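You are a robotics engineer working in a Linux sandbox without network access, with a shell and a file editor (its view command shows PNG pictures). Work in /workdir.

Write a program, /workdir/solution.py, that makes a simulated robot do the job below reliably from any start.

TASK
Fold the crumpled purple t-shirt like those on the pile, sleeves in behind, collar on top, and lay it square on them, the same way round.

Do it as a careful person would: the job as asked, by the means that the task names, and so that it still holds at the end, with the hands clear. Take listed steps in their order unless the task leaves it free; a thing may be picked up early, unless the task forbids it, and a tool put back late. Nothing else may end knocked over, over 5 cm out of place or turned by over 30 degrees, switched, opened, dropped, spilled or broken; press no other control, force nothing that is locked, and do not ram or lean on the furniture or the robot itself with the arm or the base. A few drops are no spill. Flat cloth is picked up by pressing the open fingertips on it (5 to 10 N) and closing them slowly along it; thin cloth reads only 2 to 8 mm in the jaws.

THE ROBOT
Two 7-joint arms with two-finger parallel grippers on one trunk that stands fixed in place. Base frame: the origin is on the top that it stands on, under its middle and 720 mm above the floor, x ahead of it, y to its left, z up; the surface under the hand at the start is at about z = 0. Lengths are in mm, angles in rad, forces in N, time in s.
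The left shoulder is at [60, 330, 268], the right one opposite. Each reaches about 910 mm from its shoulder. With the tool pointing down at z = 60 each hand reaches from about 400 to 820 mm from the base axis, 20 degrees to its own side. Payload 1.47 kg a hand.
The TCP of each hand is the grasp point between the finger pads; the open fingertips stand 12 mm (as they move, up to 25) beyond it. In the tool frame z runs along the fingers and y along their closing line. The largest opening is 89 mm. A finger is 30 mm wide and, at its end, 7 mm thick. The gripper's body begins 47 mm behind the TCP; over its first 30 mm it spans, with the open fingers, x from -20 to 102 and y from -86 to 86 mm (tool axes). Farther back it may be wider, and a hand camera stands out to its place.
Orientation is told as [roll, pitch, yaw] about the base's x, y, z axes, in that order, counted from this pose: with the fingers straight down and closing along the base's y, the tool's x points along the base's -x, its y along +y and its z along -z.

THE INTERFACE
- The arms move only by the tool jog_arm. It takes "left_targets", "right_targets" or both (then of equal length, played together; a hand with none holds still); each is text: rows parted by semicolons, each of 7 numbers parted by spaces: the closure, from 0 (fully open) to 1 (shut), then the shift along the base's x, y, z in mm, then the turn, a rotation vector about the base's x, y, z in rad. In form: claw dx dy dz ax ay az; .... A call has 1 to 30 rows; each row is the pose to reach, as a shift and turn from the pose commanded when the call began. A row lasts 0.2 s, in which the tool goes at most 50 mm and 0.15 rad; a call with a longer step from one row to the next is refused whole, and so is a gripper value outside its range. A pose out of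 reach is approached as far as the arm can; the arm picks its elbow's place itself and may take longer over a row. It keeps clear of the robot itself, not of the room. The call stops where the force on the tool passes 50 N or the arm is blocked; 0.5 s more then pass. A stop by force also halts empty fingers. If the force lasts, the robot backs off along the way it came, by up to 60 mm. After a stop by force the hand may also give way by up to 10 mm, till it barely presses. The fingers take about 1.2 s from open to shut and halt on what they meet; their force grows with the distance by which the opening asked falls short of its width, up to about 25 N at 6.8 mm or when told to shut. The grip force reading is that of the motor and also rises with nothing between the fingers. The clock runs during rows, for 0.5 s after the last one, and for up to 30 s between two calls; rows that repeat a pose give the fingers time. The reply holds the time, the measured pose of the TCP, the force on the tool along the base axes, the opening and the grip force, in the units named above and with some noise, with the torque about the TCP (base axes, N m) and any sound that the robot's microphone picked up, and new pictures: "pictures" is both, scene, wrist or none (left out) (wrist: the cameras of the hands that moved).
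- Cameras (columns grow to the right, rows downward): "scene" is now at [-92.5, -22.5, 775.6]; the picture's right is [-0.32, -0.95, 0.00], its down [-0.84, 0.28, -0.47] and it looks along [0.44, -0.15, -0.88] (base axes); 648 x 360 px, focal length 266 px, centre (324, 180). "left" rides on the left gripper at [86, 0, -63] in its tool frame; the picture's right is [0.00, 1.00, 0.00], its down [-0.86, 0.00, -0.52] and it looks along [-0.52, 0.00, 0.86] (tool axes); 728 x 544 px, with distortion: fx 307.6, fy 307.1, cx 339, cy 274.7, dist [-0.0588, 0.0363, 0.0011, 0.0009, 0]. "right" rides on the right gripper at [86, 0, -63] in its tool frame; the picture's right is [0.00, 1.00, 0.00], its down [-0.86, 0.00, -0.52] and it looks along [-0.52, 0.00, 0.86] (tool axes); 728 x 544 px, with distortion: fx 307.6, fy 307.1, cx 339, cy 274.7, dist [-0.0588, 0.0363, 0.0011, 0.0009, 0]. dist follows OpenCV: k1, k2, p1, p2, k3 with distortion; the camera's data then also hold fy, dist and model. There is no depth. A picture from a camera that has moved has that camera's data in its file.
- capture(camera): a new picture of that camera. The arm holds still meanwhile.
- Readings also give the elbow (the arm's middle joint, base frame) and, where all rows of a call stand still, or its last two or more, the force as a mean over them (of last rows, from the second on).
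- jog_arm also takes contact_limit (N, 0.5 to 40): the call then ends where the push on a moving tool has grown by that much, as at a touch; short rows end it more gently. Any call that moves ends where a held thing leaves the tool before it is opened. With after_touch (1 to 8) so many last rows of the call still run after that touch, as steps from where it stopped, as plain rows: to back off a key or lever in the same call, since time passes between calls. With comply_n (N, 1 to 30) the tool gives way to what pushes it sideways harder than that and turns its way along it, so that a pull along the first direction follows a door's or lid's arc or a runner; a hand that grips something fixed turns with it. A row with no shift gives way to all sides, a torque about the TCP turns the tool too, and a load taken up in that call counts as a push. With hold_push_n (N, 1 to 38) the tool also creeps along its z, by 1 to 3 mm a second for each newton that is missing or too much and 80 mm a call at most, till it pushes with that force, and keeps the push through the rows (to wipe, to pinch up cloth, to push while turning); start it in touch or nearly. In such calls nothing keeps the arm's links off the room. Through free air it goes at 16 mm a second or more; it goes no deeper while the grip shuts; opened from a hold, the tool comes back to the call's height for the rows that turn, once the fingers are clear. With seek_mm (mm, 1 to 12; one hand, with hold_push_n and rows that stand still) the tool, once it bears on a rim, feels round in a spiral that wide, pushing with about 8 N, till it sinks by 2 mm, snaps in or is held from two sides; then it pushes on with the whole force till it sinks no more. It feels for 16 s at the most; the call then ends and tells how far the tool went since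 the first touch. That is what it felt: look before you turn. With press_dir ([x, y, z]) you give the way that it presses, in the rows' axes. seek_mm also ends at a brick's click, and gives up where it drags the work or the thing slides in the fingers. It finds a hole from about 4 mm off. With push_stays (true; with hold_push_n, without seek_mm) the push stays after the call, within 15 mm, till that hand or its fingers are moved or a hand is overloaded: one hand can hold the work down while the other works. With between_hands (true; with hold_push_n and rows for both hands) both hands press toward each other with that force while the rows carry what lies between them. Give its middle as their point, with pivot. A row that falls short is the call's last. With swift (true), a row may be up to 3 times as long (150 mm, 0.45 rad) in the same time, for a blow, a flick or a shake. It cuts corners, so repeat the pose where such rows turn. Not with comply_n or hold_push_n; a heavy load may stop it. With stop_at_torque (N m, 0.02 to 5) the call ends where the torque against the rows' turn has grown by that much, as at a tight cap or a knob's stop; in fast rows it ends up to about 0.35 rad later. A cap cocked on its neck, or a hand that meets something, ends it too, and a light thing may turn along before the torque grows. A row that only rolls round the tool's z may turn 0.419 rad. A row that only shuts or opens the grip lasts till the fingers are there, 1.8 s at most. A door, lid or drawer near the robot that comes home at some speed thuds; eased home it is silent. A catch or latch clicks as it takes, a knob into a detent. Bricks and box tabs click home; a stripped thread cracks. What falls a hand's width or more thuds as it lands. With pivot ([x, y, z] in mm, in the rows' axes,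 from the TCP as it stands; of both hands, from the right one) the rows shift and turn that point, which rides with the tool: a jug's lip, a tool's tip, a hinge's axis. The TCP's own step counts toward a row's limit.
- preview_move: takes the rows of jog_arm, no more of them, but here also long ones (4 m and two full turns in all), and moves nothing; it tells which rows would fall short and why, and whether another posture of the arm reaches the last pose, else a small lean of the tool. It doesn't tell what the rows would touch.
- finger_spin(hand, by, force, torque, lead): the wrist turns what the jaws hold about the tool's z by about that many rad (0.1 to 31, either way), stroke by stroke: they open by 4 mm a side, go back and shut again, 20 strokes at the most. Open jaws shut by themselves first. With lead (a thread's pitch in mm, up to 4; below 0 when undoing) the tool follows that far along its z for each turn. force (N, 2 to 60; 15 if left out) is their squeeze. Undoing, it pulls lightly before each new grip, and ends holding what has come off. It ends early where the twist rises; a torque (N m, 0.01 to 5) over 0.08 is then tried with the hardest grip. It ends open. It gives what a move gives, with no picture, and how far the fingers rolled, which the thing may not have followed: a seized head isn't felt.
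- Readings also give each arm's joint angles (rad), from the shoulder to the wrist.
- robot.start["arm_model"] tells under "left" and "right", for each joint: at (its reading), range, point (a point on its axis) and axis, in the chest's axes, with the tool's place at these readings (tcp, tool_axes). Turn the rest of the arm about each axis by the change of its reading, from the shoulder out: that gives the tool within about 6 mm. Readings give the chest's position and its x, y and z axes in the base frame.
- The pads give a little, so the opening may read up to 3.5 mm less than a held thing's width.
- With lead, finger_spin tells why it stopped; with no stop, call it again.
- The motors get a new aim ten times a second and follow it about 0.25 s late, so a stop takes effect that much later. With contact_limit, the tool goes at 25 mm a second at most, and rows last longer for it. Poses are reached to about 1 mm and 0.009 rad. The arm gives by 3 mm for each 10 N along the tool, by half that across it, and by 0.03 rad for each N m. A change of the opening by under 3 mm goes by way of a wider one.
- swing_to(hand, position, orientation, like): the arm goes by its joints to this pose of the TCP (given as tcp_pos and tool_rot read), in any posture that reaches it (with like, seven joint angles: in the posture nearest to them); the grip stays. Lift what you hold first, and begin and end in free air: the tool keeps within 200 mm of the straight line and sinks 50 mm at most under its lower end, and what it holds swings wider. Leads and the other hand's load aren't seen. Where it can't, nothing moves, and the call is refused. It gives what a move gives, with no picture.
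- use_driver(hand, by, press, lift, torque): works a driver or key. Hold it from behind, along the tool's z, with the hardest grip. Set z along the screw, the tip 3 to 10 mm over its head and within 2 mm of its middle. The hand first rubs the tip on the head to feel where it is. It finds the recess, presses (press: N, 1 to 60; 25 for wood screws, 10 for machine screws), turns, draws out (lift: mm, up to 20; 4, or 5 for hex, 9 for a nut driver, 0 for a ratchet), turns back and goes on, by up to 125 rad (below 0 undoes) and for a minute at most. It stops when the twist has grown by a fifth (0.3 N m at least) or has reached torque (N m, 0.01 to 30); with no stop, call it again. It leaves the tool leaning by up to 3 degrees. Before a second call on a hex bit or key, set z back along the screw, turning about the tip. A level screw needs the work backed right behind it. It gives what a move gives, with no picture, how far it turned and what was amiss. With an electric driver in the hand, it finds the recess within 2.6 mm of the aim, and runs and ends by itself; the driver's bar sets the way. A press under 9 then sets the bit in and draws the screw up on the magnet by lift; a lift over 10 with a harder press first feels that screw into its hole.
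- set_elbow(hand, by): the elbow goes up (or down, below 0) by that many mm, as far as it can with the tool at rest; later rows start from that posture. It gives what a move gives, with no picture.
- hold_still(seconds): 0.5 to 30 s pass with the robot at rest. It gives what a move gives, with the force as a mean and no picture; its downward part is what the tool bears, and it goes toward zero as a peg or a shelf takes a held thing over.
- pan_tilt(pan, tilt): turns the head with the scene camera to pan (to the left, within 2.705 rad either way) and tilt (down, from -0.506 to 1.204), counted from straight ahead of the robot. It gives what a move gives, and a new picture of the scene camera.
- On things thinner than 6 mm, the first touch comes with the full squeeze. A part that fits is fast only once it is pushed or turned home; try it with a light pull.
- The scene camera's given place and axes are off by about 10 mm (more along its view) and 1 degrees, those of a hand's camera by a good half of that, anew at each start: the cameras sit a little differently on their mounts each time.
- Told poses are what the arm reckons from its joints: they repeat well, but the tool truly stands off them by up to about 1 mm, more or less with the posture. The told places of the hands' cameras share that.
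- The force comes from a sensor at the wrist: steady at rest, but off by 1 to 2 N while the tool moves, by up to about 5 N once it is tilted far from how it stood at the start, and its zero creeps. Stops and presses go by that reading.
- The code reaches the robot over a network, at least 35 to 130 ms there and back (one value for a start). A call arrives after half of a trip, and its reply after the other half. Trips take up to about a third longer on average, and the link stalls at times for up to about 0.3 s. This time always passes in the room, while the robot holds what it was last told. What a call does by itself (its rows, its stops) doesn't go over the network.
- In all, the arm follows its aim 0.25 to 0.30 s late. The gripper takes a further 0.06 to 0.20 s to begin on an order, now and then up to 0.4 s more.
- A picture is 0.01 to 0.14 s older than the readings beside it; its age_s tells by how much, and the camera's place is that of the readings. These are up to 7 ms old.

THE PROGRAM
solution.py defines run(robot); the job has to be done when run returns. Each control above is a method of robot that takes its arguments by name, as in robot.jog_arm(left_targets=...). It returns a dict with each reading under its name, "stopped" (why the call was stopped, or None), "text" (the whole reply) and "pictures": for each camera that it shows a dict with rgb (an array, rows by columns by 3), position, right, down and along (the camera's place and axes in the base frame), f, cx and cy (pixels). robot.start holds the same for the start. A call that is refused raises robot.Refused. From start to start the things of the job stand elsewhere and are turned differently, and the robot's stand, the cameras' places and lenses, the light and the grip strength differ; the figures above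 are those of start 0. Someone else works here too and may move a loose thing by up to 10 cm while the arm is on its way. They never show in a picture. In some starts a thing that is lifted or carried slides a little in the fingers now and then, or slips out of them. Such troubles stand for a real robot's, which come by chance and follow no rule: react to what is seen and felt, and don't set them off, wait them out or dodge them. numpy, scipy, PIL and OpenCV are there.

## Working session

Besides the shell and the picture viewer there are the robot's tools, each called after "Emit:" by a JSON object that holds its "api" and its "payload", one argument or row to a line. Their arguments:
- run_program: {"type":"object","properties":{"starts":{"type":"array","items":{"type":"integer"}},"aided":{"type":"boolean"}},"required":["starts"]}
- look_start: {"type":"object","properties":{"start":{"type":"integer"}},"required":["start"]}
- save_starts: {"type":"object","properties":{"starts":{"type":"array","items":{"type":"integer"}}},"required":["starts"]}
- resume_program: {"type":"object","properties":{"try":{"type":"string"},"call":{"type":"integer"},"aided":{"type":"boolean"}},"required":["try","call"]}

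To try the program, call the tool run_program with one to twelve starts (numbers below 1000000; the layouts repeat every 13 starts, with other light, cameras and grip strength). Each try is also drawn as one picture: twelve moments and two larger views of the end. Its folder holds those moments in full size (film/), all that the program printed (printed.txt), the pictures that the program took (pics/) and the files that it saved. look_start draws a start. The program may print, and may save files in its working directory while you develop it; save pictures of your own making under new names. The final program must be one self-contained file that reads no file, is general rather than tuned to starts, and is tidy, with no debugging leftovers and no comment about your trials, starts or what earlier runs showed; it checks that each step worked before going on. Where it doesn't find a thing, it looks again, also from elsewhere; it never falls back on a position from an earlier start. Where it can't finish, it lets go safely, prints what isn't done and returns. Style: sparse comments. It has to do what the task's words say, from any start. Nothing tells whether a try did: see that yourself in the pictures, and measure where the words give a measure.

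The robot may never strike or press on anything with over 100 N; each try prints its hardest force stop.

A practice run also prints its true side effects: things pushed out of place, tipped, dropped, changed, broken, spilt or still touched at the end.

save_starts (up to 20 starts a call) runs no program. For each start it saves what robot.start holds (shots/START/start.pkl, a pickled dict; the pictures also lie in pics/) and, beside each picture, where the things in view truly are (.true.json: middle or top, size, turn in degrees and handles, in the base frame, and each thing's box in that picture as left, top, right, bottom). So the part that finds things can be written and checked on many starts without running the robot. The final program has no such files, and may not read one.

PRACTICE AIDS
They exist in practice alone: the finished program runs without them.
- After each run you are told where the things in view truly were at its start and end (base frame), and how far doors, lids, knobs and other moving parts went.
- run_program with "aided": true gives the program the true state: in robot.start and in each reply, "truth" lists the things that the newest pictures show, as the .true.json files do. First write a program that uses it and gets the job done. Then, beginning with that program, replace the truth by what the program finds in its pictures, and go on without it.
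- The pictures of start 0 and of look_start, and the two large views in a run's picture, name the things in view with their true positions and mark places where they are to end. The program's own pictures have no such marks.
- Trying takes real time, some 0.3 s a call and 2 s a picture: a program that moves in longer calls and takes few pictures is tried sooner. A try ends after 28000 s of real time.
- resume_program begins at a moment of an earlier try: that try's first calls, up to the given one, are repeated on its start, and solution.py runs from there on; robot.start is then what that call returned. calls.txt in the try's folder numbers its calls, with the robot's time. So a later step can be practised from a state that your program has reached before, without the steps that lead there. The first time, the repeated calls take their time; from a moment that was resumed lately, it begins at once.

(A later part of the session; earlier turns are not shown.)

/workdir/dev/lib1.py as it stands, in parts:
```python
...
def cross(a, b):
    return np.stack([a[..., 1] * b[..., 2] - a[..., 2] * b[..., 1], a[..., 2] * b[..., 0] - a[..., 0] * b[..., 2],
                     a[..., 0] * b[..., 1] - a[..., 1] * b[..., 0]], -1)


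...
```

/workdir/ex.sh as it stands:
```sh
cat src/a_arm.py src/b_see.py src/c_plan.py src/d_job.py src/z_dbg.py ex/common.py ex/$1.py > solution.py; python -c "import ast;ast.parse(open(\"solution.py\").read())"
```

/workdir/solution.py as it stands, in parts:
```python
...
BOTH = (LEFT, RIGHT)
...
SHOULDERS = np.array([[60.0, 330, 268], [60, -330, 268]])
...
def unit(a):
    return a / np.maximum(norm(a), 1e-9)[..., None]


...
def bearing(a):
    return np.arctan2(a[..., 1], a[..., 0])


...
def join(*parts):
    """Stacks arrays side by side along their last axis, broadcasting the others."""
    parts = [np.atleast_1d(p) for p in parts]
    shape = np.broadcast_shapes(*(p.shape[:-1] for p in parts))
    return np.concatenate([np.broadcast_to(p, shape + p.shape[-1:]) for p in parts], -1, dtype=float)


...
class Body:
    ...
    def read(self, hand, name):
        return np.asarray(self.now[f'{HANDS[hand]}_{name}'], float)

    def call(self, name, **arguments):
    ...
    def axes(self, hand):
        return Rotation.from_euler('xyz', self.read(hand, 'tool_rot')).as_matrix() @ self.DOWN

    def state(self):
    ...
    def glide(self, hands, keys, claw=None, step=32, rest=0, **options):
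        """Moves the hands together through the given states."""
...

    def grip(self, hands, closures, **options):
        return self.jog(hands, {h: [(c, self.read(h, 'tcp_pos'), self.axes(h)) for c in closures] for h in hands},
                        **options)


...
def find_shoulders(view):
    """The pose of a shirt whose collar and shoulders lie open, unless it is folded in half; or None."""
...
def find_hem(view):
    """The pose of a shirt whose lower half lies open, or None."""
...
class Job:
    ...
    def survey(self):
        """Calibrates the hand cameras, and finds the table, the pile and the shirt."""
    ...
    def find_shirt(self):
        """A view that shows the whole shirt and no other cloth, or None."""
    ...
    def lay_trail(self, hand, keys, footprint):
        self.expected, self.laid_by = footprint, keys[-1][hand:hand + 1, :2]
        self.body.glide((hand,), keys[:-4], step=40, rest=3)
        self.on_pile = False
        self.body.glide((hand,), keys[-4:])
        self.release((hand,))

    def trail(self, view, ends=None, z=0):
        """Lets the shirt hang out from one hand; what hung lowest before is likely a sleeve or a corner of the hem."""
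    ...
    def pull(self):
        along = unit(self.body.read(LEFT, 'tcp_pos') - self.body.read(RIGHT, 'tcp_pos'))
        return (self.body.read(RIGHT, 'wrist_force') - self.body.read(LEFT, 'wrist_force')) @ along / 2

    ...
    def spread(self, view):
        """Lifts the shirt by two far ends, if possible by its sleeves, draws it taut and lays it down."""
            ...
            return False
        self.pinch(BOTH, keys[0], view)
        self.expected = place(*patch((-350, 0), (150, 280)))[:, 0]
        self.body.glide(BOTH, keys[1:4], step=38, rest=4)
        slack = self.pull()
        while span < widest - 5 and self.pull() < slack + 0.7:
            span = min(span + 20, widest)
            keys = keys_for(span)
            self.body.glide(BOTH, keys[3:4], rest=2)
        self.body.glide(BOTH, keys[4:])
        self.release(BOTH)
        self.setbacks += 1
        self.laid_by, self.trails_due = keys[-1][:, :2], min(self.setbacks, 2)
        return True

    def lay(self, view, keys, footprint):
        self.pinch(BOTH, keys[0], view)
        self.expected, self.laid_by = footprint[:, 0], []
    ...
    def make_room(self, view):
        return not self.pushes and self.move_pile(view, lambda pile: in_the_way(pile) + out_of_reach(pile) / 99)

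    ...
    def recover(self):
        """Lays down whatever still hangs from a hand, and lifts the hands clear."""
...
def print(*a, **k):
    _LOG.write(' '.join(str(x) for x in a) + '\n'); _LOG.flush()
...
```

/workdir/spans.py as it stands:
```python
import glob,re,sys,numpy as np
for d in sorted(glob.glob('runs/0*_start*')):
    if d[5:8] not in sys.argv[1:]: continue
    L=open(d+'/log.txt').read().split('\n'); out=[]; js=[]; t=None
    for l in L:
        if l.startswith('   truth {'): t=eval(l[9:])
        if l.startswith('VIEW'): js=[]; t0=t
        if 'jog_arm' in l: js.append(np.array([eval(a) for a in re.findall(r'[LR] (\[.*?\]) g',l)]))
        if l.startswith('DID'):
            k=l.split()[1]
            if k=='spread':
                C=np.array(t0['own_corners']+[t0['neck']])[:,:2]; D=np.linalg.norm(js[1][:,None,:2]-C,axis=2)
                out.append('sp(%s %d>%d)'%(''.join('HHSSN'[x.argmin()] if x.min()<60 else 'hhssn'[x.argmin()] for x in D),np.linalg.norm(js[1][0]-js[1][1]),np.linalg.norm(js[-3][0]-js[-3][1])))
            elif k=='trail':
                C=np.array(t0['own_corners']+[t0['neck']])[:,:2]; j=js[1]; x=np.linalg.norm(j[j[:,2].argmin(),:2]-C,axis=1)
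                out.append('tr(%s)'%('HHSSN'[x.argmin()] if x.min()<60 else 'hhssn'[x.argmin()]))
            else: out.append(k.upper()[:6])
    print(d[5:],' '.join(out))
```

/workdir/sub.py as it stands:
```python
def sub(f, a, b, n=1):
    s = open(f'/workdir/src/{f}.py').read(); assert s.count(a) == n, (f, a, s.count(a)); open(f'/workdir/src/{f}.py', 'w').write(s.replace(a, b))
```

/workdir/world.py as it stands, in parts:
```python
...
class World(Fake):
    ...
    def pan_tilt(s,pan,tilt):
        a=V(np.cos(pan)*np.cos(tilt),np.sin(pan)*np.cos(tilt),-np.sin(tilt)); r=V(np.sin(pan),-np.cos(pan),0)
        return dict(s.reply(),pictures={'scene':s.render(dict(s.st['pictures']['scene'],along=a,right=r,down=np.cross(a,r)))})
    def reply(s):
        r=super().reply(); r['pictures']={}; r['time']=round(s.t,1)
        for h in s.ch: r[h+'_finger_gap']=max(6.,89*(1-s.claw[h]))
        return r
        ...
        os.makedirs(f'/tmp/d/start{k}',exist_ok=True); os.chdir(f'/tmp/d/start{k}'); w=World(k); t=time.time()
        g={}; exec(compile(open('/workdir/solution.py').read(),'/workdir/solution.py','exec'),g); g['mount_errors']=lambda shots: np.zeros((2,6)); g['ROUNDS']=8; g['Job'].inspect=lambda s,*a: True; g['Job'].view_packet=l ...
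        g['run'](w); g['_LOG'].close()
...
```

View /workdir/v/c.png

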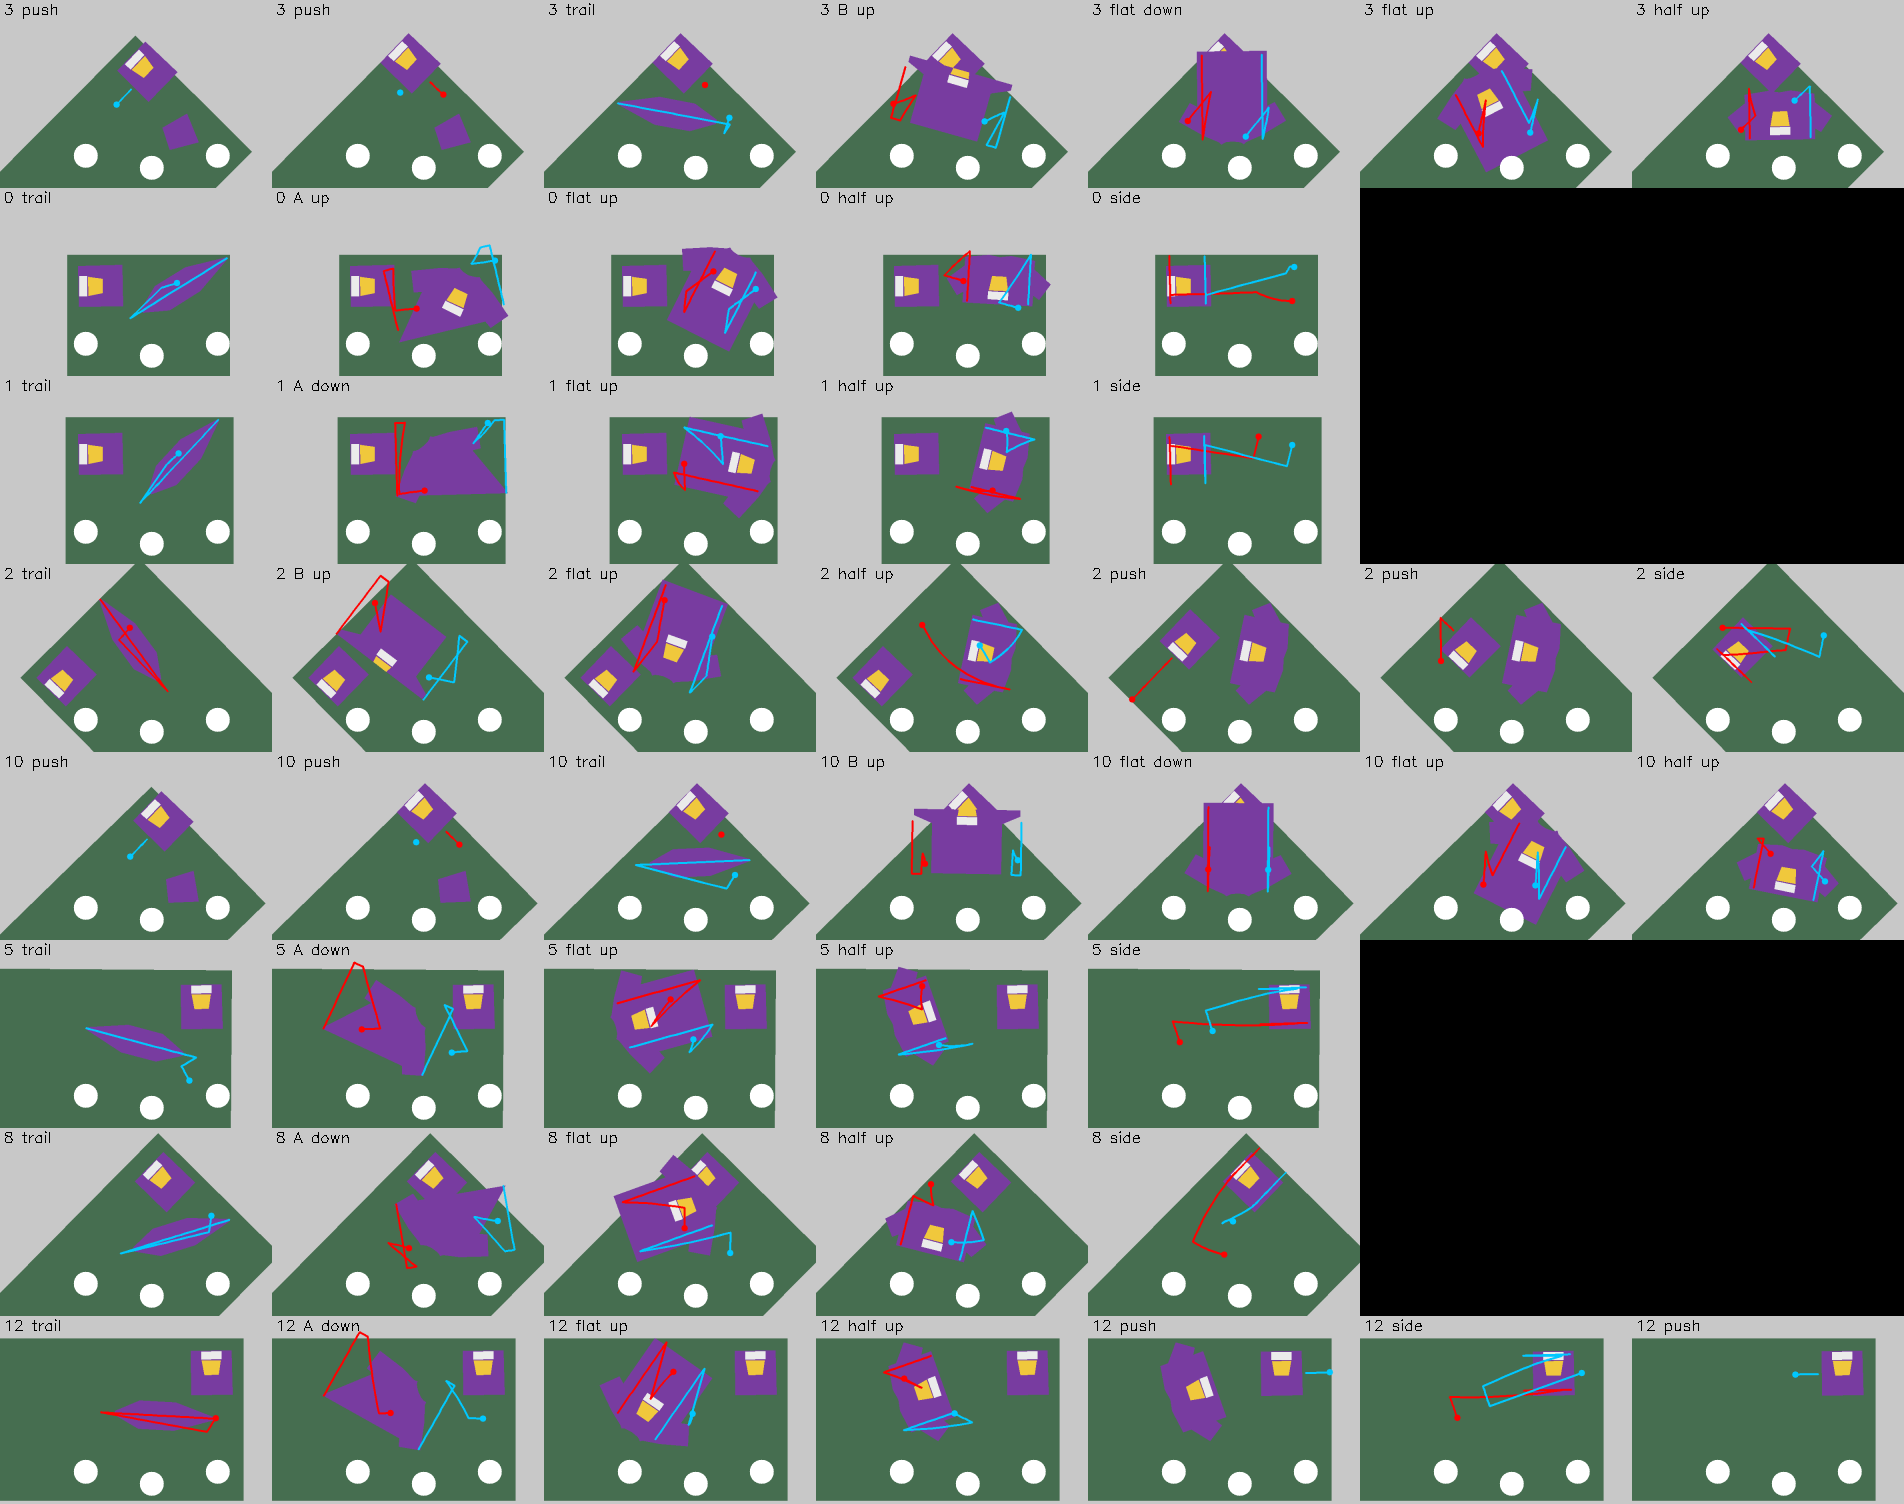

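```bash
cd /workdir && python - <<'E'
from sub import sub
sub('a_arm', """    def grip(self, hands, closures, **options):""", """    def shake(self, hands, shifts):
        \"\"\"Flicks the hands through these shifts, and back to rest.\"\"\"
        shifts = [*shifts, *np.zeros((5, 3))]
        return self.jog(hands, {h: [(self.claws[h], self.read(h, 'tcp_pos') + shift, self.axes(h)) for shift in shifts]
                                for h in hands}, swift=True)

    def grip(self, hands, closures, **options):""")
sub('d_job', """        self.on_pile = False
        self.body.glide((hand,), keys[-4:])""", """        self.on_pile = False
        self.shake_one(hand)
        self.body.glide((hand,), keys[-4:])""")
sub('d_job', """            self.body.glide(BOTH, keys[3:4], rest=2)
        self.body.glide(BOTH, keys[4:])""", """            self.body.glide(BOTH, keys[3:4], rest=2)
        self.shake_two(keys_for, span)
        self.body.glide(BOTH, keys[3:4], rest=2)
        while span < widest - 5 and self.pull() < slack + 0.7:
            span = min(span + 20, widest)
            keys = keys_for(span)
            self.body.glide(BOTH, keys[3:4], rest=2)
        self.snap(f'taut {span:.0f}')
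        self.body.glide(BOTH, keys[4:])""")
E
cat > ex/e5.py <<'E'

def snap(self, label):
    self.body.call('capture', camera='scene')
    print('SNAP', label)
def aim(self, hands, tilt):
    at = self.body.state()[list(hands), :2].mean(0)
    self.body.call('pan_tilt', pan=float(bearing(at - [-92, 0])), tilt=tilt)
UP = np.array([0, 0, 1.0])
def shake_one(self, hand):
    aim(self, (hand,), 0.8); print('SNAP one')
    out = join(unit(self.body.state()[hand, :2] - SHOULDERS[hand, :2]), 0); side = np.cross(UP, out)
    kinds = {'bob': np.outer([90, -30] * 5, UP), 'wag': np.outer([60, -60] * 5, side)}
    for name in self.rng.permutation(list(kinds)):
        self.body.shake((hand,), kinds[name]); snap(self, 'one ' + name)
def shake_two(self, keys_for, span):
    aim(self, BOTH, 0.9); print(f'SNAP two {span:.0f}')
    self.body.glide(BOTH, keys_for(span - 25)[3:4])
    s = self.body.state(); along = join(unit(s[0, :2] - s[1, :2]), 0); side = np.cross(UP, along)
    kinds = {'bob': np.outer([100, -30] * 5, UP), 'wag': np.outer([65, -65] * 5, side), 'swing': np.outer([70, 70, -70, -70] * 3, side)}
    for name in self.rng.permutation(list(kinds)):
        self.body.shake(BOTH, kinds[name]); snap(self, 'two ' + name)
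Job.snap, Job.shake_one, Job.shake_two = snap, shake_one, shake_two
def work(self):
    self.survey(); self.rng = np.random.default_rng(int(_os.getcwd().split('start')[1]))
    while self.body.now['time'] < 640:
        try:
            view = self.find_shirt()
            if view is None: break
            find_shoulders(view), find_hem(view)
            self.setbacks = min(self.setbacks, 1); self.trails_due = min(self.trails_due, 1)
            self.make_room(view) or self.spread(view) or self.trail(view)
        except Failed as trouble:
            print(trouble); self.recover()
    view = self.find_shirt()
    if view: find_shoulders(view), find_hem(view)
Job.work = work
E
sh ex.sh e5; sed -i 's/^        if k.get(.pictures.): r/        if k.get("pictures"): r/' world.py
python - <<'E'
import sys,os
sys.argv=['x']
import world as W, numpy as np
os.makedirs('/tmp/d/start3',exist_ok=True); os.chdir('/tmp/d/start3'); w=W.World(3)
cap=w.capture
w.capture=lambda camera: w.pan_tilt(0,1) if camera=='scene' else cap(camera)
jog=w.jog_arm
w.jog_arm=lambda **k: w.reply() if k.get('swift') else jog(**k)
g={}; exec(compile(open('/workdir/solution.py').read().replace('< 640','< 200'),'/workdir/solution.py','exec'),g); g['mount_errors']=lambda shots: np.zeros((2,6))
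g['run'](w); g['_LOG'].close(); print(''.join(l for l in open('log.txt') if l[0]!='#'))
E
```

```text
VIEW find_shirt 30.7 38.7 1
find_shoulders None
find_hem None
dock (np.float32(1.4154756), [(0, np.float64(-75.0)), (1, np.float64(-60.0))])
DID make_room 38.7 71.7 
VIEW find_shirt 71.7 79.7 1
find_shoulders None
find_hem None
search 0.82 ground 0.00 [ 248. -165.] -97 [4.38 0.   0.  ]
search 0.60 ground 0.19 [309. 385.] 81 [1.24 0.   0.  ]
SNAP one
SNAP one wag
SNAP one bob
DID trail 79.7 99.5 
VIEW find_shirt 99.5 109.5 1
find_shoulders None
find_hem None
search 3.06 ground 0.03 [524.  20.] -16 [ 0.    1.   -1.57 -1.57]
why 
why 
SNAP two 545
SNAP two wag
SNAP two swing
SNAP two bob
SNAP taut 545
DID spread 109.5 139.0 
VIEW find_shirt 139.0 145.0 1
find_shoulders None
find_hem [625.  -4.] -16
search 0.19 ground 0.05 [313. 393.] 81 [6.64 0.   0.  ]
search 0.40 ground 0.04 [300. 387.] 83 [3.49 0.   0.  ]
SNAP one
SNAP one bob
SNAP one wag
DID trail 145.0 168.0 
VIEW find_shirt 168.0 174.0 1
find_shoulders None
find_hem None
search 3.07 ground 0.03 [525.  28.] -15 [60.    1.   -1.57 -1.57]
why 
why 
SNAP two 545
SNAP two bob
SNAP two wag
SNAP two swing
SNAP taut 545
DID spread 174.0 203.3 
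VIEW find_shirt 203.3 209.3 1
find_shoulders [198. -32.] -158
find_hem None
cpu 12.049321247
```

Emit:
{"api": "run_program", "payload": {
  "starts": [107,120,133,127,140,153,104,105,106,109,112,113],
  "aided": true
}}

```text
start 107: the program ran to its end; ended at 554 s after 289 calls; force stops 0; side effects: merch tee on the floor; picture: runs/028_start107/film.png
truly, at the start (base frame, mm): purple t-shirt middle [162.0, -144.0, 24.0], its own corners (two of the hem, then the upper outer ends) [[209.0, -94.0, 1.0], [191.0, -112.0, 2.0], [108.0, -128.0, 1.0], [287.0, -185.0, 1.0]], the middle of its top edge [155.0, -211.0, 2.0], 21% lying open; folded purple t-shirt middle [427.0, 75.0, 31.0], turned 136.0 degrees; folded purple t-shirt middle [432.0, 75.0, 10.0], turned 134.0 degrees
truly, at the end (base frame, mm): purple t-shirt middle [346.0, -348.0, -691.0], its own corners (two of the hem, then the upper outer ends) [[322.0, -214.0, -648.0], [230.0, -208.0, -642.0], [370.0, -478.0, -695.0], [523.0, -327.0, -719.0]], the middle of its top edge [401.0, -464.0, -717.0], 42% lying open

start 120: the program ran to its end; ended at 727 s after 354 calls; force stops 0; side effects: merch tee on the floor; picture: runs/028_start120/film.png
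truly, at the start (base frame, mm): purple t-shirt middle [162.0, -144.0, 24.0], its own corners (two of the hem, then the upper outer ends) [[209.0, -94.0, 1.0], [191.0, -112.0, 2.0], [108.0, -128.0, 1.0], [287.0, -185.0, 1.0]], the middle of its top edge [155.0, -211.0, 2.0], 21% lying open; folded purple t-shirt middle [427.0, 75.0, 31.0], turned 136.0 degrees; folded purple t-shirt middle [432.0, 75.0, 10.0], turned 134.0 degrees
truly, at the end (base frame, mm): purple t-shirt middle [452.0, 560.0, -708.0], its own corners (two of the hem, then the upper outer ends) [[276.0, 593.0, -709.0], [254.0, 414.0, -718.0], [533.0, 471.0, -692.0], [620.0, 752.0, -717.0]], the middle of its top edge [593.0, 504.0, -713.0], 55% lying open

start 133: the program ran to its end; ended at 346 s after 184 calls; force stops 0; side effects: merch tee on the floor; picture: runs/028_start133/film.png
truly, at the start (base frame, mm): purple t-shirt middle [162.0, -144.0, 24.0], its own corners (two of the hem, then the upper outer ends) [[209.0, -94.0, 1.0], [191.0, -112.0, 2.0], [108.0, -128.0, 1.0], [287.0, -185.0, 1.0]], the middle of its top edge [155.0, -211.0, 2.0], 21% lying open; folded purple t-shirt middle [427.0, 75.0, 31.0], turned 136.0 degrees; folded purple t-shirt middle [432.0, 75.0, 10.0], turned 134.0 degrees
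truly, at the end (base frame, mm): purple t-shirt middle [377.0, 493.0, -706.0], its own corners (two of the hem, then the upper outer ends) [[183.0, 369.0, -718.0], [220.0, 473.0, -716.0], [501.0, 660.0, -719.0], [362.0, 475.0, -719.0]], the middle of its top edge [541.0, 451.0, -700.0], 46% lying open

start 127: the program ran to its end; ended at 402 s after 206 calls; force stops 0; side effects: merch tee on the floor; picture: runs/028_start127/film.png
truly, at the start (base frame, mm): purple t-shirt middle [144.0, -153.0, 24.0], its own corners (two of the hem, then the upper outer ends) [[201.0, -115.0, 1.0], [180.0, -128.0, 2.0], [95.0, -126.0, 1.0], [258.0, -221.0, 1.0]], the middle of its top edge [123.0, -218.0, 2.0], 21% lying open; folded purple t-shirt middle [427.0, 5.0, 31.0], turned 136.0 degrees; folded purple t-shirt middle [432.0, 4.0, 10.0], turned 134.0 degrees
truly, at the end (base frame, mm):

start 140: the program ran to its end; ended at 715 s after 354 calls; force stops 0; side effects: merch tee is still touched; picture: runs/028_start140/film.png
truly, at the start (base frame, mm): purple t-shirt middle [144.0, -153.0, 24.0], its own corners (two of the hem, then the upper outer ends) [[201.0, -115.0, 1.0], [180.0, -128.0, 2.0], [95.0, -126.0, 1.0], [258.0, -221.0, 1.0]], the middle of its top edge [123.0, -218.0, 2.0], 21% lying open; folded purple t-shirt middle [427.0, 5.0, 31.0], turned 136.0 degrees; folded purple t-shirt middle [432.0, 4.0, 10.0], turned 134.0 degrees
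truly, at the end (base frame, mm): purple t-shirt middle [219.0, -248.0, 28.0], its own corners (two of the hem, then the upper outer ends) [[141.0, -329.0, 22.0], [154.0, -269.0, 9.0], [287.0, -174.0, 4.0], [150.0, -206.0, 1.0]], the middle of its top edge [212.0, -268.0, 1.0], 22% lying open

start 153: the program ran to its end; ended at 713 s after 355 calls; force stops 0; side effects: none; picture: runs/028_start153/film.png
truly, at the start (base frame, mm): purple t-shirt middle [144.0, -153.0, 24.0], its own corners (two of the hem, then the upper outer ends) [[201.0, -115.0, 1.0], [180.0, -128.0, 2.0], [95.0, -126.0, 1.0], [258.0, -221.0, 1.0]], the middle of its top edge [123.0, -218.0, 2.0], 21% lying open; folded purple t-shirt middle [427.0, 5.0, 31.0], turned 136.0 degrees; folded purple t-shirt middle [432.0, 4.0, 10.0], turned 134.0 degrees
truly, at the end (base frame, mm): purple t-shirt middle [231.0, 187.0, 28.0], its own corners (two of the hem, then the upper outer ends) [[312.0, 225.0, 8.0], [311.0, 269.0, 2.0], [158.0, 164.0, 1.0], [278.0, 72.0, 15.0]], the middle of its top edge [290.0, 117.0, 3.0], 21% lying open

start 104: the program ran to its end; ended at 182 s after 87 calls; force stops 0; side effects: merch tee on the floor; picture: runs/028_start104/film.png
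truly, at the start (base frame, mm): purple t-shirt middle [333.0, -56.0, 24.0], its own corners (two of the hem, then the upper outer ends) [[333.0, 13.0, 1.0], [332.0, -13.0, 2.0], [282.0, -81.0, 1.0], [453.0, 0.0, 1.0]], the middle of its top edge [374.0, -110.0, 2.0], 20% lying open; folded purple t-shirt middle [349.0, 256.0, 31.0], turned -179.0 degrees; folded purple t-shirt middle [352.0, 258.0, 10.0], turned 179.0 degrees
truly, at the end (base frame, mm): purple t-shirt middle [571.0, -469.0, -703.0], its own corners (two of the hem, then the upper outer ends) [[566.0, -330.0, -718.0], [773.0, -389.0, -718.0], [634.0, -439.0, -692.0], [443.0, -621.0, -719.0]], the middle of its top edge [502.0, -387.0, -718.0], 34% lying open; folded purple t-shirt middle [349.0, 256.0, 31.0], turned -179.0 degrees; folded purple t-shirt middle [352.0, 258.0, 10.0], turned 179.0 degrees

start 105: the program ran to its end; ended at 166 s after 87 calls; force stops 0; side effects: merch tee on the floor; picture: runs/028_start105/film.png
truly, at the start (base frame, mm): purple t-shirt middle [394.0, -85.0, 24.0], its own corners (two of the hem, then the upper outer ends) [[364.0, -22.0, 1.0], [374.0, -46.0, 2.0], [359.0, -129.0, 1.0], [477.0, 18.0, 1.0]], the middle of its top edge [454.0, -115.0, 2.0], 20% lying open; folded purple t-shirt middle [449.0, 256.0, 31.0], turned -179.0 degrees; folded purple t-shirt middle [452.0, 259.0, 10.0], turned 179.0 degrees
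truly, at the end (base frame, mm): purple t-shirt middle [487.0, -478.0, -703.0], its own corners (two of the hem, then the upper outer ends) [[600.0, -431.0, -718.0], [583.0, -410.0, -703.0], [554.0, -436.0, -696.0], [430.0, -646.0, -719.0]], the middle of its top edge [418.0, -387.0, -717.0], 28% lying open; folded purple t-shirt middle [449.0, 256.0, 31.0], turned -179.0 degrees; folded purple t-shirt middle [452.0, 259.0, 10.0], turned 179.0 degrees

start 106: the program ran to its end; ended at 281 s after 143 calls; force stops 0; side effects: merch tee on the floor; picture: runs/028_start106/film.png
truly, at the start (base frame, mm): purple t-shirt middle [458.0, 153.0, 24.0], its own corners (two of the hem, then the upper outer ends) [[424.0, 213.0, 1.0], [436.0, 191.0, 2.0], [426.0, 107.0, 1.0], [534.0, 262.0, 1.0]], the middle of its top edge [520.0, 127.0, 2.0], 21% lying open; folded purple t-shirt middle [278.0, 427.0, 31.0], turned -134.0 degrees; folded purple t-shirt middle [279.0, 432.0, 10.0], turned -136.0 degrees
truly, at the end (base frame, mm): purple t-shirt middle [631.0, 530.0, -703.0], its own corners (two of the hem, then the upper outer ends) [[485.0, 420.0, -718.0], [555.0, 540.0, -713.0], [783.0, 700.0, -711.0], [589.0, 670.0, -708.0]], the middle of its top edge [705.0, 603.0, -709.0], 34% lying open; folded purple t-shirt middle [276.0, 428.0, 31.0], turned -134.0 degrees; folded purple t-shirt middle [277.0, 433.0, 10.0], turned -136.0 degrees

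start 109: the program ran to its end; ended at 662 s after 321 calls; force stops 0; side effects: none; picture: runs/028_start109/film.png
truly, at the start (base frame, mm): purple t-shirt middle [198.0, -144.0, 24.0], its own corners (two of the hem, then the upper outer ends) [[266.0, -131.0, 1.0], [240.0, -135.0, 2.0], [164.0, -99.0, 1.0], [276.0, -250.0, 1.0]], the middle of its top edge [153.0, -194.0, 2.0], 21% lying open; folded purple t-shirt middle [505.0, -249.0, 31.0], turned 91.0 degrees; folded purple t-shirt middle [508.0, -253.0, 10.0], turned 89.0 degrees
truly, at the end (base frame, mm): purple t-shirt middle [237.0, -199.0, 32.0], its own corners (two of the hem, then the upper outer ends) [[194.0, -109.0, 3.0], [317.0, -167.0, 2.0], [286.0, -196.0, 15.0], [149.0, -209.0, 8.0]], the middle of its top edge [249.0, -263.0, 51.0], 18% lying open; folded purple t-shirt middle [505.0, -249.0, 31.0], turned 91.0 degrees; folded purple t-shirt middle [508.0, -253.0, 10.0], turned 89.0 degrees

start 112: the program ran to its end; ended at 364 s after 176 calls; force stops 0; side effects: merch tee on the floor; picture: runs/028_start112/film.png
truly, at the start (base frame, mm): purple t-shirt middle [308.0, -290.0, 24.0], its own corners (two of the hem, then the upper outer ends) [[345.0, -232.0, 1.0], [330.0, -253.0, 2.0], [252.0, -284.0, 1.0], [439.0, -306.0, 1.0]], the middle of its top edge [314.0, -357.0, 2.0], 20% lying open; folded purple t-shirt middle [569.0, -66.0, 31.0], turned 136.0 degrees; folded purple t-shirt middle [573.0, -67.0, 10.0], turned 134.0 degrees
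truly, at the end (base frame, mm): purple t-shirt middle [490.0, -478.0, -693.0], its own corners (two of the hem, then the upper outer ends) [[344.0, -501.0, -663.0], [395.0, -616.0, -718.0], [670.0, -614.0, -712.0], [417.0, -322.0, -649.0]], the middle of its top edge [540.0, -546.0, -692.0], 41% lying open

start 113: the program ran to its end; ended at 660 s after 308 calls; force stops 0; side effects: none; picture: runs/028_start113/film.png
truly, at the start (base frame, mm): purple t-shirt middle [494.0, 196.0, 24.0], its own corners (two of the hem, then the upper outer ends) [[428.0, 216.0, 1.0], [452.0, 207.0, 2.0], [504.0, 140.0, 1.0], [474.0, 327.0, 1.0]], the middle of its top edge [557.0, 220.0, 2.0], 21% lying open; folded purple t-shirt middle [349.0, 498.0, 31.0], turned -134.0 degrees; folded purple t-shirt middle [349.0, 503.0, 10.0], turned -136.0 degrees
truly, at the end (base frame, mm): purple t-shirt middle [267.0, 146.0, 23.0], its own corners (two of the hem, then the upper outer ends) [[206.0, 278.0, 7.0], [170.0, 270.0, 2.0], [296.0, 224.0, 41.0], [223.0, 131.0, 7.0]], the middle of its top edge [366.0, 8.0, 7.0], 26% lying open; folded purple t-shirt middle [349.0, 498.0, 31.0], turned -134.0 degrees; folded purple t-shirt middle [349.0, 503.0, 10.0], turned -136.0 degrees
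```

```bash
cd /workdir; cat > shk.py <<'E'
import glob,re,sys,numpy as np
for d in sorted(glob.glob('runs/028_start*')):
    print('==',d[5:]); t=None; out=[]; last=''
    for l in open(d+'/log.txt'):
        if l.startswith('   truth {'): t=eval(l[9:])
        if 'jog_arm' in l: last=l
        if l.startswith('SNAP'):
            z=[int(p[2]) for p in t['own_corners']+[t['neck']]]; g=re.findall(r' g(\S+)',last)
            out.append(l[5:].strip()+' '+','.join(map(str,z))+(' g'+'/'.join(g) if len(l.split())==2 or l.split()[2].isdigit() else ''))
        if l.startswith(('a move','a pinch','the shirt','DID','find_shoulders [','find_hem [')):
            out.append(l.strip()[:60])
            if l.startswith(('DID','a move')): print('  ',' | '.join(out)); out=[]
E
python shk.py
```

```text
== 028_start104
   one 231,56,79,595,321 g44.7/3.1 | one wag 228,45,70,595,318 | a move fell short
== 028_start105
   one 232,58,81,596,319 g43.9/2.7 | one wag 233,50,75,597,317 | a move fell short
== 028_start106
   one 232,56,83,600,328 g3.2/44.7 | one wag 230,43,77,600,325 | a move fell short
   one 311,157,199,583,396 g5.2/44.7 | a move fell short
   one 244,80,118,594,345 g4.1/44.7 | one wag 242,65,102,594,339 | a move fell short
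   one 567,396,151,251,181 g6.1/44.7 | a move fell short
== 028_start107
   DID make_room 56.7 91.7
   one 236,64,84,597,330 g88.8/2.3 | one wag 235,54,79,597,324 | a move fell short
   one 237,55,82,600,325 g88.8/2.3 | one wag 237,55,80,600,325 | a move fell short
   a move fell short
   one 491,275,169,405,297 g88.8/3.9 | a move fell short
   one 493,278,171,408,299 g88.8/3.9 | one wag 477,266,156,409,292 | a move fell short
   a move fell short
   one 236,98,205,537,456 g4.4/31.3 | one wag 230,91,196,538,449 | a move fell short
   one 233,94,195,543,456 g4.4/31.3 | a move fell short
   one 395,541,367,187,271 g31.5/5.3 | a move fell short
   one 376,544,369,189,274 g31.5/5.3 | one wag 324,541,356,186,273 | a move fell short
   a move fell short
   one 250,438,421,189,332 g3.9/31.3 | a move fell short
   one 366,387,432,362,499 g6.0/31.3 | one wag 320,364,420,350,492 | a move fell short
   one 328,444,412,284,354 g4.4/31.3 | one wag 319,440,402,275,351 | a move fell short
   one 322,440,414,281,356 g4.4/31.3 | one wag 319,437,409,274,356 | a move fell short
   one 342,418,448,311,411 g3.9/31.3 | one wag 320,408,447,308,393 | a move fell short
== 028_start109
   one 230,57,80,595,317 g2.5/44.5 | a move fell short
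   one 232,57,82,600,323 g2.5/44.5 | one wag 230,47,73,599,320 | a move fell short
   one 397,201,271,488,484 g31.5/3.6 | one wag 386,186,242,478,481 | one bob 384,190,244,477,479 | DID trail 101.5 149.2
   one 306,593,238,60,115 g31.5/3.6 | a move fell short
   one 311,604,227,64,114 g31.5/3.6 | a move fell short
   one 150,183,430,313,576 g3.2/31.5 | one wag 141,178,422,312,572 | a move fell short
   a pinch caught too little cloth | one 244,184,327,422,543 g4.0/31.5 | one wag 230,179,320,421,543 | a move fell short
   one 231,179,319,424,545 g4.0/31.5 | a move fell short
   a pinch caught too little cloth | one 515,325,125,609,357 g3.6/31.5 | one wag 229,50,97,608,353 | a move fell short
   one 238,58,102,610,358 g3.6/31.5 | one wag 236,57,103,609,359 | a move fell short
   one 288,427,410,277,322 g2.9/31.5 | one wag 262,415,403,271,320 | a move fell short
   one 265,418,410,270,330 g3.2/31.5 | one wag 263,418,406,271,324 | a move fell short
   one 585,284,69,234,132 g3.2/31.5 | one wag 585,283,48,221,123 | a move fell short
   one 592,290,51,221,123 g3.2/31.5 | a move fell short
   one 120,282,596,135,376 g4.4/31.5 | a move fell short
   one 119,285,603,136,378 g4.4/31.5 | a move fell short
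   one 295,580,289,106,187 g3.6/31.5 | a move fell short
   one 296,575,296,102,195 g3.6/31.5 | one wag 289,567,290,92,180 | a move fell short
   a pinch caught too little cloth | one 317,494,405,168,285 g4.0/31.5 | a move fell short
   one 321,504,412,172,291 g3.6/31.5 | a move fell short
   one 163,134,310,415,582 g3.6/31.5 | a move fell short
   one 156,134,318,407,592 g3.6/31.5 | a move fell short
== 028_start112
   one 236,64,82,597,319 g44.4/2.4 | one wag 234,52,71,597,322 | a move fell short
   one 251,85,109,601,328 g44.4/3.6 | a move fell short
   one 262,90,116,600,338 g44.4/3.6 | one wag 256,80,91,600,336 | a move fell short
   one 429,242,164,416,285 g44.4/3.6 | one wag 428,236,148,414,278 | a move fell short
   one 434,238,152,422,284 g44.4/3.2 | one wag 433,236,146,420,282 | one bob 432,236,146,418,280 | one 39,223,602,97,350 g44.4/3.2 | a move fell short
   one 44,228,604,98,350 g44.4/2.8 | one wag 39,220,603,93,347 | a move fell short
   one 312,148,172,525,381 g44.4/1.2 | one wag 311,144,168,502,377 | a move fell short
== 028_start113
   one 209,46,81,598,329 g3.1/44.5 | one wag 208,36,75,598,332 | a move fell short
   one 121,309,516,135,333 g31.1/2.5 | one bob 120,308,515,134,332 | one wag 115,299,504,126,334 | DID trail 83.6 129.6
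   two 464 105,146,376,441,297 g3.6/3.9 | two wag 87,134,382,443,283 | two swing 88,139,378,445,287 | two bob 87,134,380,445,284 | taut 464 103,141,378,445,297 g3.6/3.9 | DID spread 136.6 184.7
   find_hem [803. -68.] -24 | two 545 199,446,99,431,181 g2.0/3.9 | two wag 183,446,91,432,174 | a move fell short
   one 319,594,236,77,141 g3.6/31.1 | a move fell short
   one 312,598,223,74,131 g3.1/31.1 | one wag 313,599,220,64,123 | a move fell short
   a pinch caught too little cloth | one 416,507,283,192,233 g31.1/3.9 | one bob 414,506,283,191,233 | one wag 394,502,272,183,229 | DID trail 348.2 394.3
   one 220,39,84,602,333 g31.1/3.1 | a move fell short
   one 219,41,91,608,342 g31.1/3.1 | a move fell short
   a pinch caught too little cloth | one 308,143,165,571,365 g31.1/3.6 | one wag 306,132,144,564,355 | a move fell short
   one 307,137,149,573,365 g31.1/3.6 | one bob 309,135,150,572,362 | one wag 310,135,144,572,353 | one 293,602,254,81,153 g31.1/3.9 | a move fell short
   one 294,603,261,85,164 g31.1/3.9 | a move fell short
   one 345,516,190,94,128 g2.8/31.1 | one wag 334,501,164,74,105 | a move fell short
   one 221,237,366,350,559 g31.1/3.1 | one wag 208,220,338,340,554 | a move fell short
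== 028_start120
   DID make_room 59.3 97.8
   one 233,60,80,597,321 g88.8/3.2 | one wag 232,51,73,597,321 | a move fell short
   one 234,54,76,599,321 g88.8/3.2 | a move fell short
   a move fell short
   one 400,214,251,488,463 g88.8/6.4 | one wag 343,178,207,476,438 | one bob 341,180,210,475,436 | DID trail 153.8 202.2
   one 342,589,212,77,120 g3.6/30.8 | a move fell short
   the shirt has moved | one 143,118,317,402,597 g4.0/30.8 | one wag 138,116,314,398,596 | a move fell short
   one 138,119,317,395,601 g4.0/30.8 | a move fell short
   one 227,157,287,476,545 g4.4/30.8 | a move fell short
   one 146,157,388,368,595 g31.2/4.4 | one wag 137,145,387,364,596 | a move fell short
   one 139,148,390,366,598 g31.2/4.4 | one wag 138,146,391,363,598 | a move fell short
   a move fell short
   one 414,255,206,504,378 g31.2/4.0 | a move fell short
   one 417,257,207,505,378 g31.2/4.0 | one wag 410,238,185,487,347 | a move fell short
   a move fell short
   one 372,558,321,187,242 g31.2/4.0 | one wag 361,552,316,182,243 | a move fell short
   one 362,554,317,183,244 g31.2/4.0 | one wag 363,555,318,183,246 | a move fell short
   a move fell short
   one 245,392,417,227,356 g3.2/31.2 | a move fell short
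   one 490,473,212,231,212 g3.2/31.2 | a move fell short
   one 267,445,404,185,319 g2.8/31.2 | one wag 253,438,399,177,318 | a move fell short
   one 255,442,400,180,317 g2.8/31.2 | a move fell short
   a move fell short
   one 295,455,408,222,332 g4.0/31.2 | a move fell short
   a move fell short
== 028_start127
   DID make_room 59.6 95.1
   one 244,73,90,595,325 g88.8/2.4 | one wag 239,63,79,595,322 | a move fell short
   one 300,141,154,557,368 g88.8/4.5 | a move fell short
   one 302,139,152,548,369 g88.8/4.5 | a move fell short
   one 549,384,134,255,168 g3.5/31.7 | one wag 556,381,128,250,153 | a move fell short
   a move fell short
   one 287,472,410,200,306 g3.2/31.7 | one wag 281,468,394,193,293 | a move fell short
   a move fell short
== 028_start133
   DID make_room 56.1 90.7
   one 226,61,83,595,329 g88.7/2.4 | a move fell short
   one 228,62,85,597,331 g88.7/2.4 | a move fell short
   a move fell short
   one 430,277,193,441,314 g88.7/4.4 | one wag 427,260,183,423,310 | a move fell short
   one 429,265,186,424,312 g88.7/4.4 | one wag 430,261,185,426,313 | a move fell short
   a move fell short
   one 195,120,261,428,493 g1.5/31.6 | one wag 185,118,263,421,483 | a move fell short
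   a move fell short
== 028_start140
   DID make_room 57.0 94.7
   one 243,67,84,595,325 g88.7/2.4 | one wag 239,57,75,595,320 | a move fell short
   one 317,134,158,564,369 g88.7/4.1 | a move fell short
   one 317,135,169,559,379 g88.7/4.1 | a move fell short
   one 378,248,250,597,401 g88.7/4.8 | one wag 371,247,245,598,382 | a move fell short
   one 383,253,252,600,395 g88.7/4.8 | one wag 371,252,251,600,386 | a move fell short
   one 312,145,153,527,335 g88.7/2.4 | a move fell short
   one 303,133,140,519,324 g88.7/2.4 | one wag 295,114,120,508,314 | a move fell short
   one 239,115,202,578,447 g88.7/4.1 | a move fell short
   one 244,122,208,582,442 g88.7/4.1 | one wag 234,106,194,581,443 | a move fell short
   one 369,603,289,169,219 g6.0/30.8 | a move fell short
   one 261,92,125,598,357 g31.3/4.4 | one wag 264,81,119,598,358 | a move fell short
   one 269,91,121,605,351 g31.3/4.4 | a move fell short
   one 451,543,275,209,236 g3.6/31.3 | a move fell short
   one 253,113,180,585,437 g30.8/4.8 | a move fell short
   one 109,145,392,307,580 g3.2/30.8 | one wag 97,131,391,304,575 | a move fell short
   one 306,175,240,527,431 g4.1/30.8 | one wag 304,169,234,529,419 | a move fell short
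   one 310,173,238,525,411 g4.1/30.8 | a move fell short
   one 347,481,433,219,325 g30.8/4.1 | a move fell short
   one 584,398,172,240,131 g3.6/31.3 | one wag 583,396,156,233,127 | a move fell short
== 028_start153
   DID make_room 56.5 94.2
   one 248,72,91,595,327 g88.9/2.4 | a move fell short
   one 329,159,175,590,377 g88.9/4.0 | one wag 321,144,155,589,370 | a move fell short
   one 331,152,169,599,382 g88.9/4.0 | a move fell short
   one 499,319,186,334,217 g1.5/31.2 | one wag 497,307,172,323,200 | a move fell short
   one 223,93,192,540,447 g4.0/31.2 | one wag 214,85,186,535,448 | a move fell short
   one 119,190,463,277,540 g3.3/31.2 | one wag 116,185,460,272,541 | a move fell short
   one 110,174,449,283,555 g3.3/31.2 | one wag 111,174,450,282,553 | a move fell short
   a pinch caught too little cloth | one 316,218,352,444,500 g4.8/31.2 | one wag 303,213,333,444,492 | a move fell short
   one 300,220,339,438,490 g4.4/31.2 | a move fell short
   one 340,561,389,172,250 g6.4/31.2 | a move fell short
   one 346,572,382,176,243 g6.4/31.2 | a move fell short
   one 523,376,230,301,194 g31.2/3.3 | a move fell short
   one 510,347,207,354,231 g3.5/31.2 | a move fell short
   one 321,175,184,533,375 g31.7/4.0 | one wag 324,165,175,534,369 | a move fell short
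   one 334,181,211,590,383 g4.4/31.2 | one wag 327,171,191,566,369 | a move fell short
   one 356,596,267,160,153 g3.5/31.2 | one wag 351,597,262,155,142 | a move fell short
   one 364,602,260,166,142 g3.5/31.2 | one wag 357,602,257,159,140 | a move fell short
   one 241,79,86,571,307 g31.7/2.9 | a move fell short
```

```bash
cd /workdir && python spans.py 016 019 020 021 026 | sed 's/FLATTE/FL/g; s/FOLD_H/FH/g; s/FOLD_S/FS/g; s/MAKE_R/MR/; s/_start/s/' | awk 'NF>8'
```

```text
016s11 tr(S) FL FH sp(SS 410>427) FL FH sp(Hs 382>396) tr(H)
016s12 tr(S) sp(HS 507>533) FL FH sp(SS 409>417) FL FH FS
016s4 tr(S) sp(SS 498>526) FL FL FH FL FH sp(sH 393>402)
016s5 tr(S) sp(HS 506>532) FL FH sp(SS 421>430) FL FH FS
016s7 tr(S) sp(SS 494>522) FL FH sp(Ss 395>407) tr(H) sp(HS 505>531) FL
016s8 tr(S) sp(HS 499>524) FL FH sp(SS 397>406) FL FH FS
019s10 MR tr(S) sp(HS 517>543) tr(h) sp(hS 396>426) sp(SS 438>466) tr(s) sp(sH 425>452) tr(s)
019s13 tr(S) sp(SS 486>498) sp(SH 521>548) tr(h) sp(hS 406>457) sp(hN 458>490) tr(S) sp(SS 504>513) sp(SH 516>545) FL FH
019s15 tr(S) sp(SH 495>522) FL FH FL FL sp(SS 395>406) FH FS
019s16 MR tr(S) sp(SS 473>500) tr(s) sp(SS 407>436) FL tr(S) sp(SH 484>491)
019s18 tr(S) sp(HS 502>531) FL FH tr(s) tr(H) tr(h) sp(hS 445>495) sp(SS 444>473) tr(h)
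019s21 tr(S) sp(HS 497>525) FH FS tr(s) tr(H) sp(Nh 426>455) sp(nh 440>468) tr(n) sp(nh 437>484)
019s23 MR tr(S) sp(SS 470>497) sp(HS 458>505) tr(S) sp(SH 482>508) tr(H) sp(HS 528>545) sp(SS 446>474) tr(s)
020s155 tr(S) sp(HS 516>543) FL sp(sH 458>490) tr(H) sp(HS 469>516) sp(HS 484>512) tr(H) sp(HS 483>510) sp(SS 477>506) FH FS
020s26 tr(S) sp(SS 480>510) FL FH sp(SS 407>417) FH FS
020s29 MR tr(S) FL sp(SS 347>361) FH sp(Ss 410>420) FH tr(H) sp(SH 462>490) FL sp(NH 360>406) tr(H) sp(NH 449>458) sp(sH 441>490)
020s34 tr(S) sp(HS 498>505) FL FH FS tr(H) sp(nH 468>475) tr(S) sp(SH 518>543) FL FH FS tr(h) sp(nH 481>510) tr(N) sp(NH 486>493)
020s36 MR tr(S) sp(HS 498>526) FL FH FL FL sp(sS 361>372) tr(H) sp(HS 450>498) sp(Ss 375>404) tr(H) sp(Hs 477>505) sp(hS 389>419)
020s37 tr(S) sp(SH 490>493) FL sp(SH 433>502) FL tr(H) sp(SH 508>533) FL FL FH FS
020s42 MR tr(S) sp(SS 475>503) sp(HS 452>498) FL tr(S) sp(SS 482>489) sp(HS 456>487) tr(S) sp(SH 481>507) FL FH FS
021s47 tr(S) sp(HS 497>505) FL FH sp(SS 392>401) FL FH FS
021s51 tr(S) sp(HS 512>539) FL FH FS tr(s) sp(Hn 460>489) sp(Hn 450>457) tr(H) sp(HS 491>538) FL FH FS
021s55 MR tr(S) sp(SH 480>509) sp(sH 393>422) tr(N) tr(N) sp(NH 440>470) sp(SH 371>382) sp(nH 420>470) tr(h) sp(nH 465>474) sp(NH 413>462) tr(h) sp(nh 460>487) sp(NH 418>429) tr(h) sp(Nh 468>496) tr(h) sp(hS 398>427)
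021s60 tr(S) sp(HS 493>519) FL FH FS tr(s) tr(S) sp(HS 495>522) FL sp(nH 389>478) sp(SH 460>487) tr(H) sp(SH 530>543)
021s62 MR tr(S) sp(HS 500>528) FL FL FH sp(Ss 363>377) tr(H) sp(sH 512>517) tr(N) sp(Nh 384>434) tr(S) FL sp(NH 377>488) tr(H) sp(SH 484>531) tr(N)
021s75 MR tr(S) sp(HS 508>538) FL FH sp(Ss 374>387) sp(HS 367>458) tr(S) FL FL FL FH sp(HS 353>388) sp(HS 379>449) tr(S) sp(SS 466>495) FL FL FH sp(SH 358>392)
026s114 MR tr(S) sp(HS 527>544) FL FH FS tr(s) tr(H) tr(S) sp(HS 469>477) tr(n) tr(H) sp(Hn 477>486) tr(S) tr(s) sp(SS 433>461) tr(h) tr(S) sp(HS 460>486) tr(S) tr(H) FL
026s52 tr(S) sp(SS 475>506) FL FH sp(SS 373>384) sp(SS 358>372)
026s88 tr(S) sp(HS 466>477) FL FH tr(N) sp(Nh 416>426) tr(S) tr(S) sp(SH 476>502) tr(S) tr(H) sp(SH 500>508) tr(H) tr(N) sp(HN 443>453) tr(S) tr(h) sp(SH 415>463) tr(h) tr(n) sp(NH 454>502) tr(h) tr(N)
026s94 MR tr(S) sp(SH 469>498) tr(s) sp(sH 494>521) tr(S) tr(s) sp(hS 424>473) tr(N) tr(H) FL tr(S) sp(SS 412>461) tr(S) sp(SH 503>531) tr(N) tr(H) sp(NH 479>507) tr(H) tr(s) sp(Hs 482>512) tr(H) tr(s) sp(Hs 486>513)
```

```bash
cd /workdir && python pinches.py v/a.png 026 88,114 trail 330 2.1 x
```

```text
26
```

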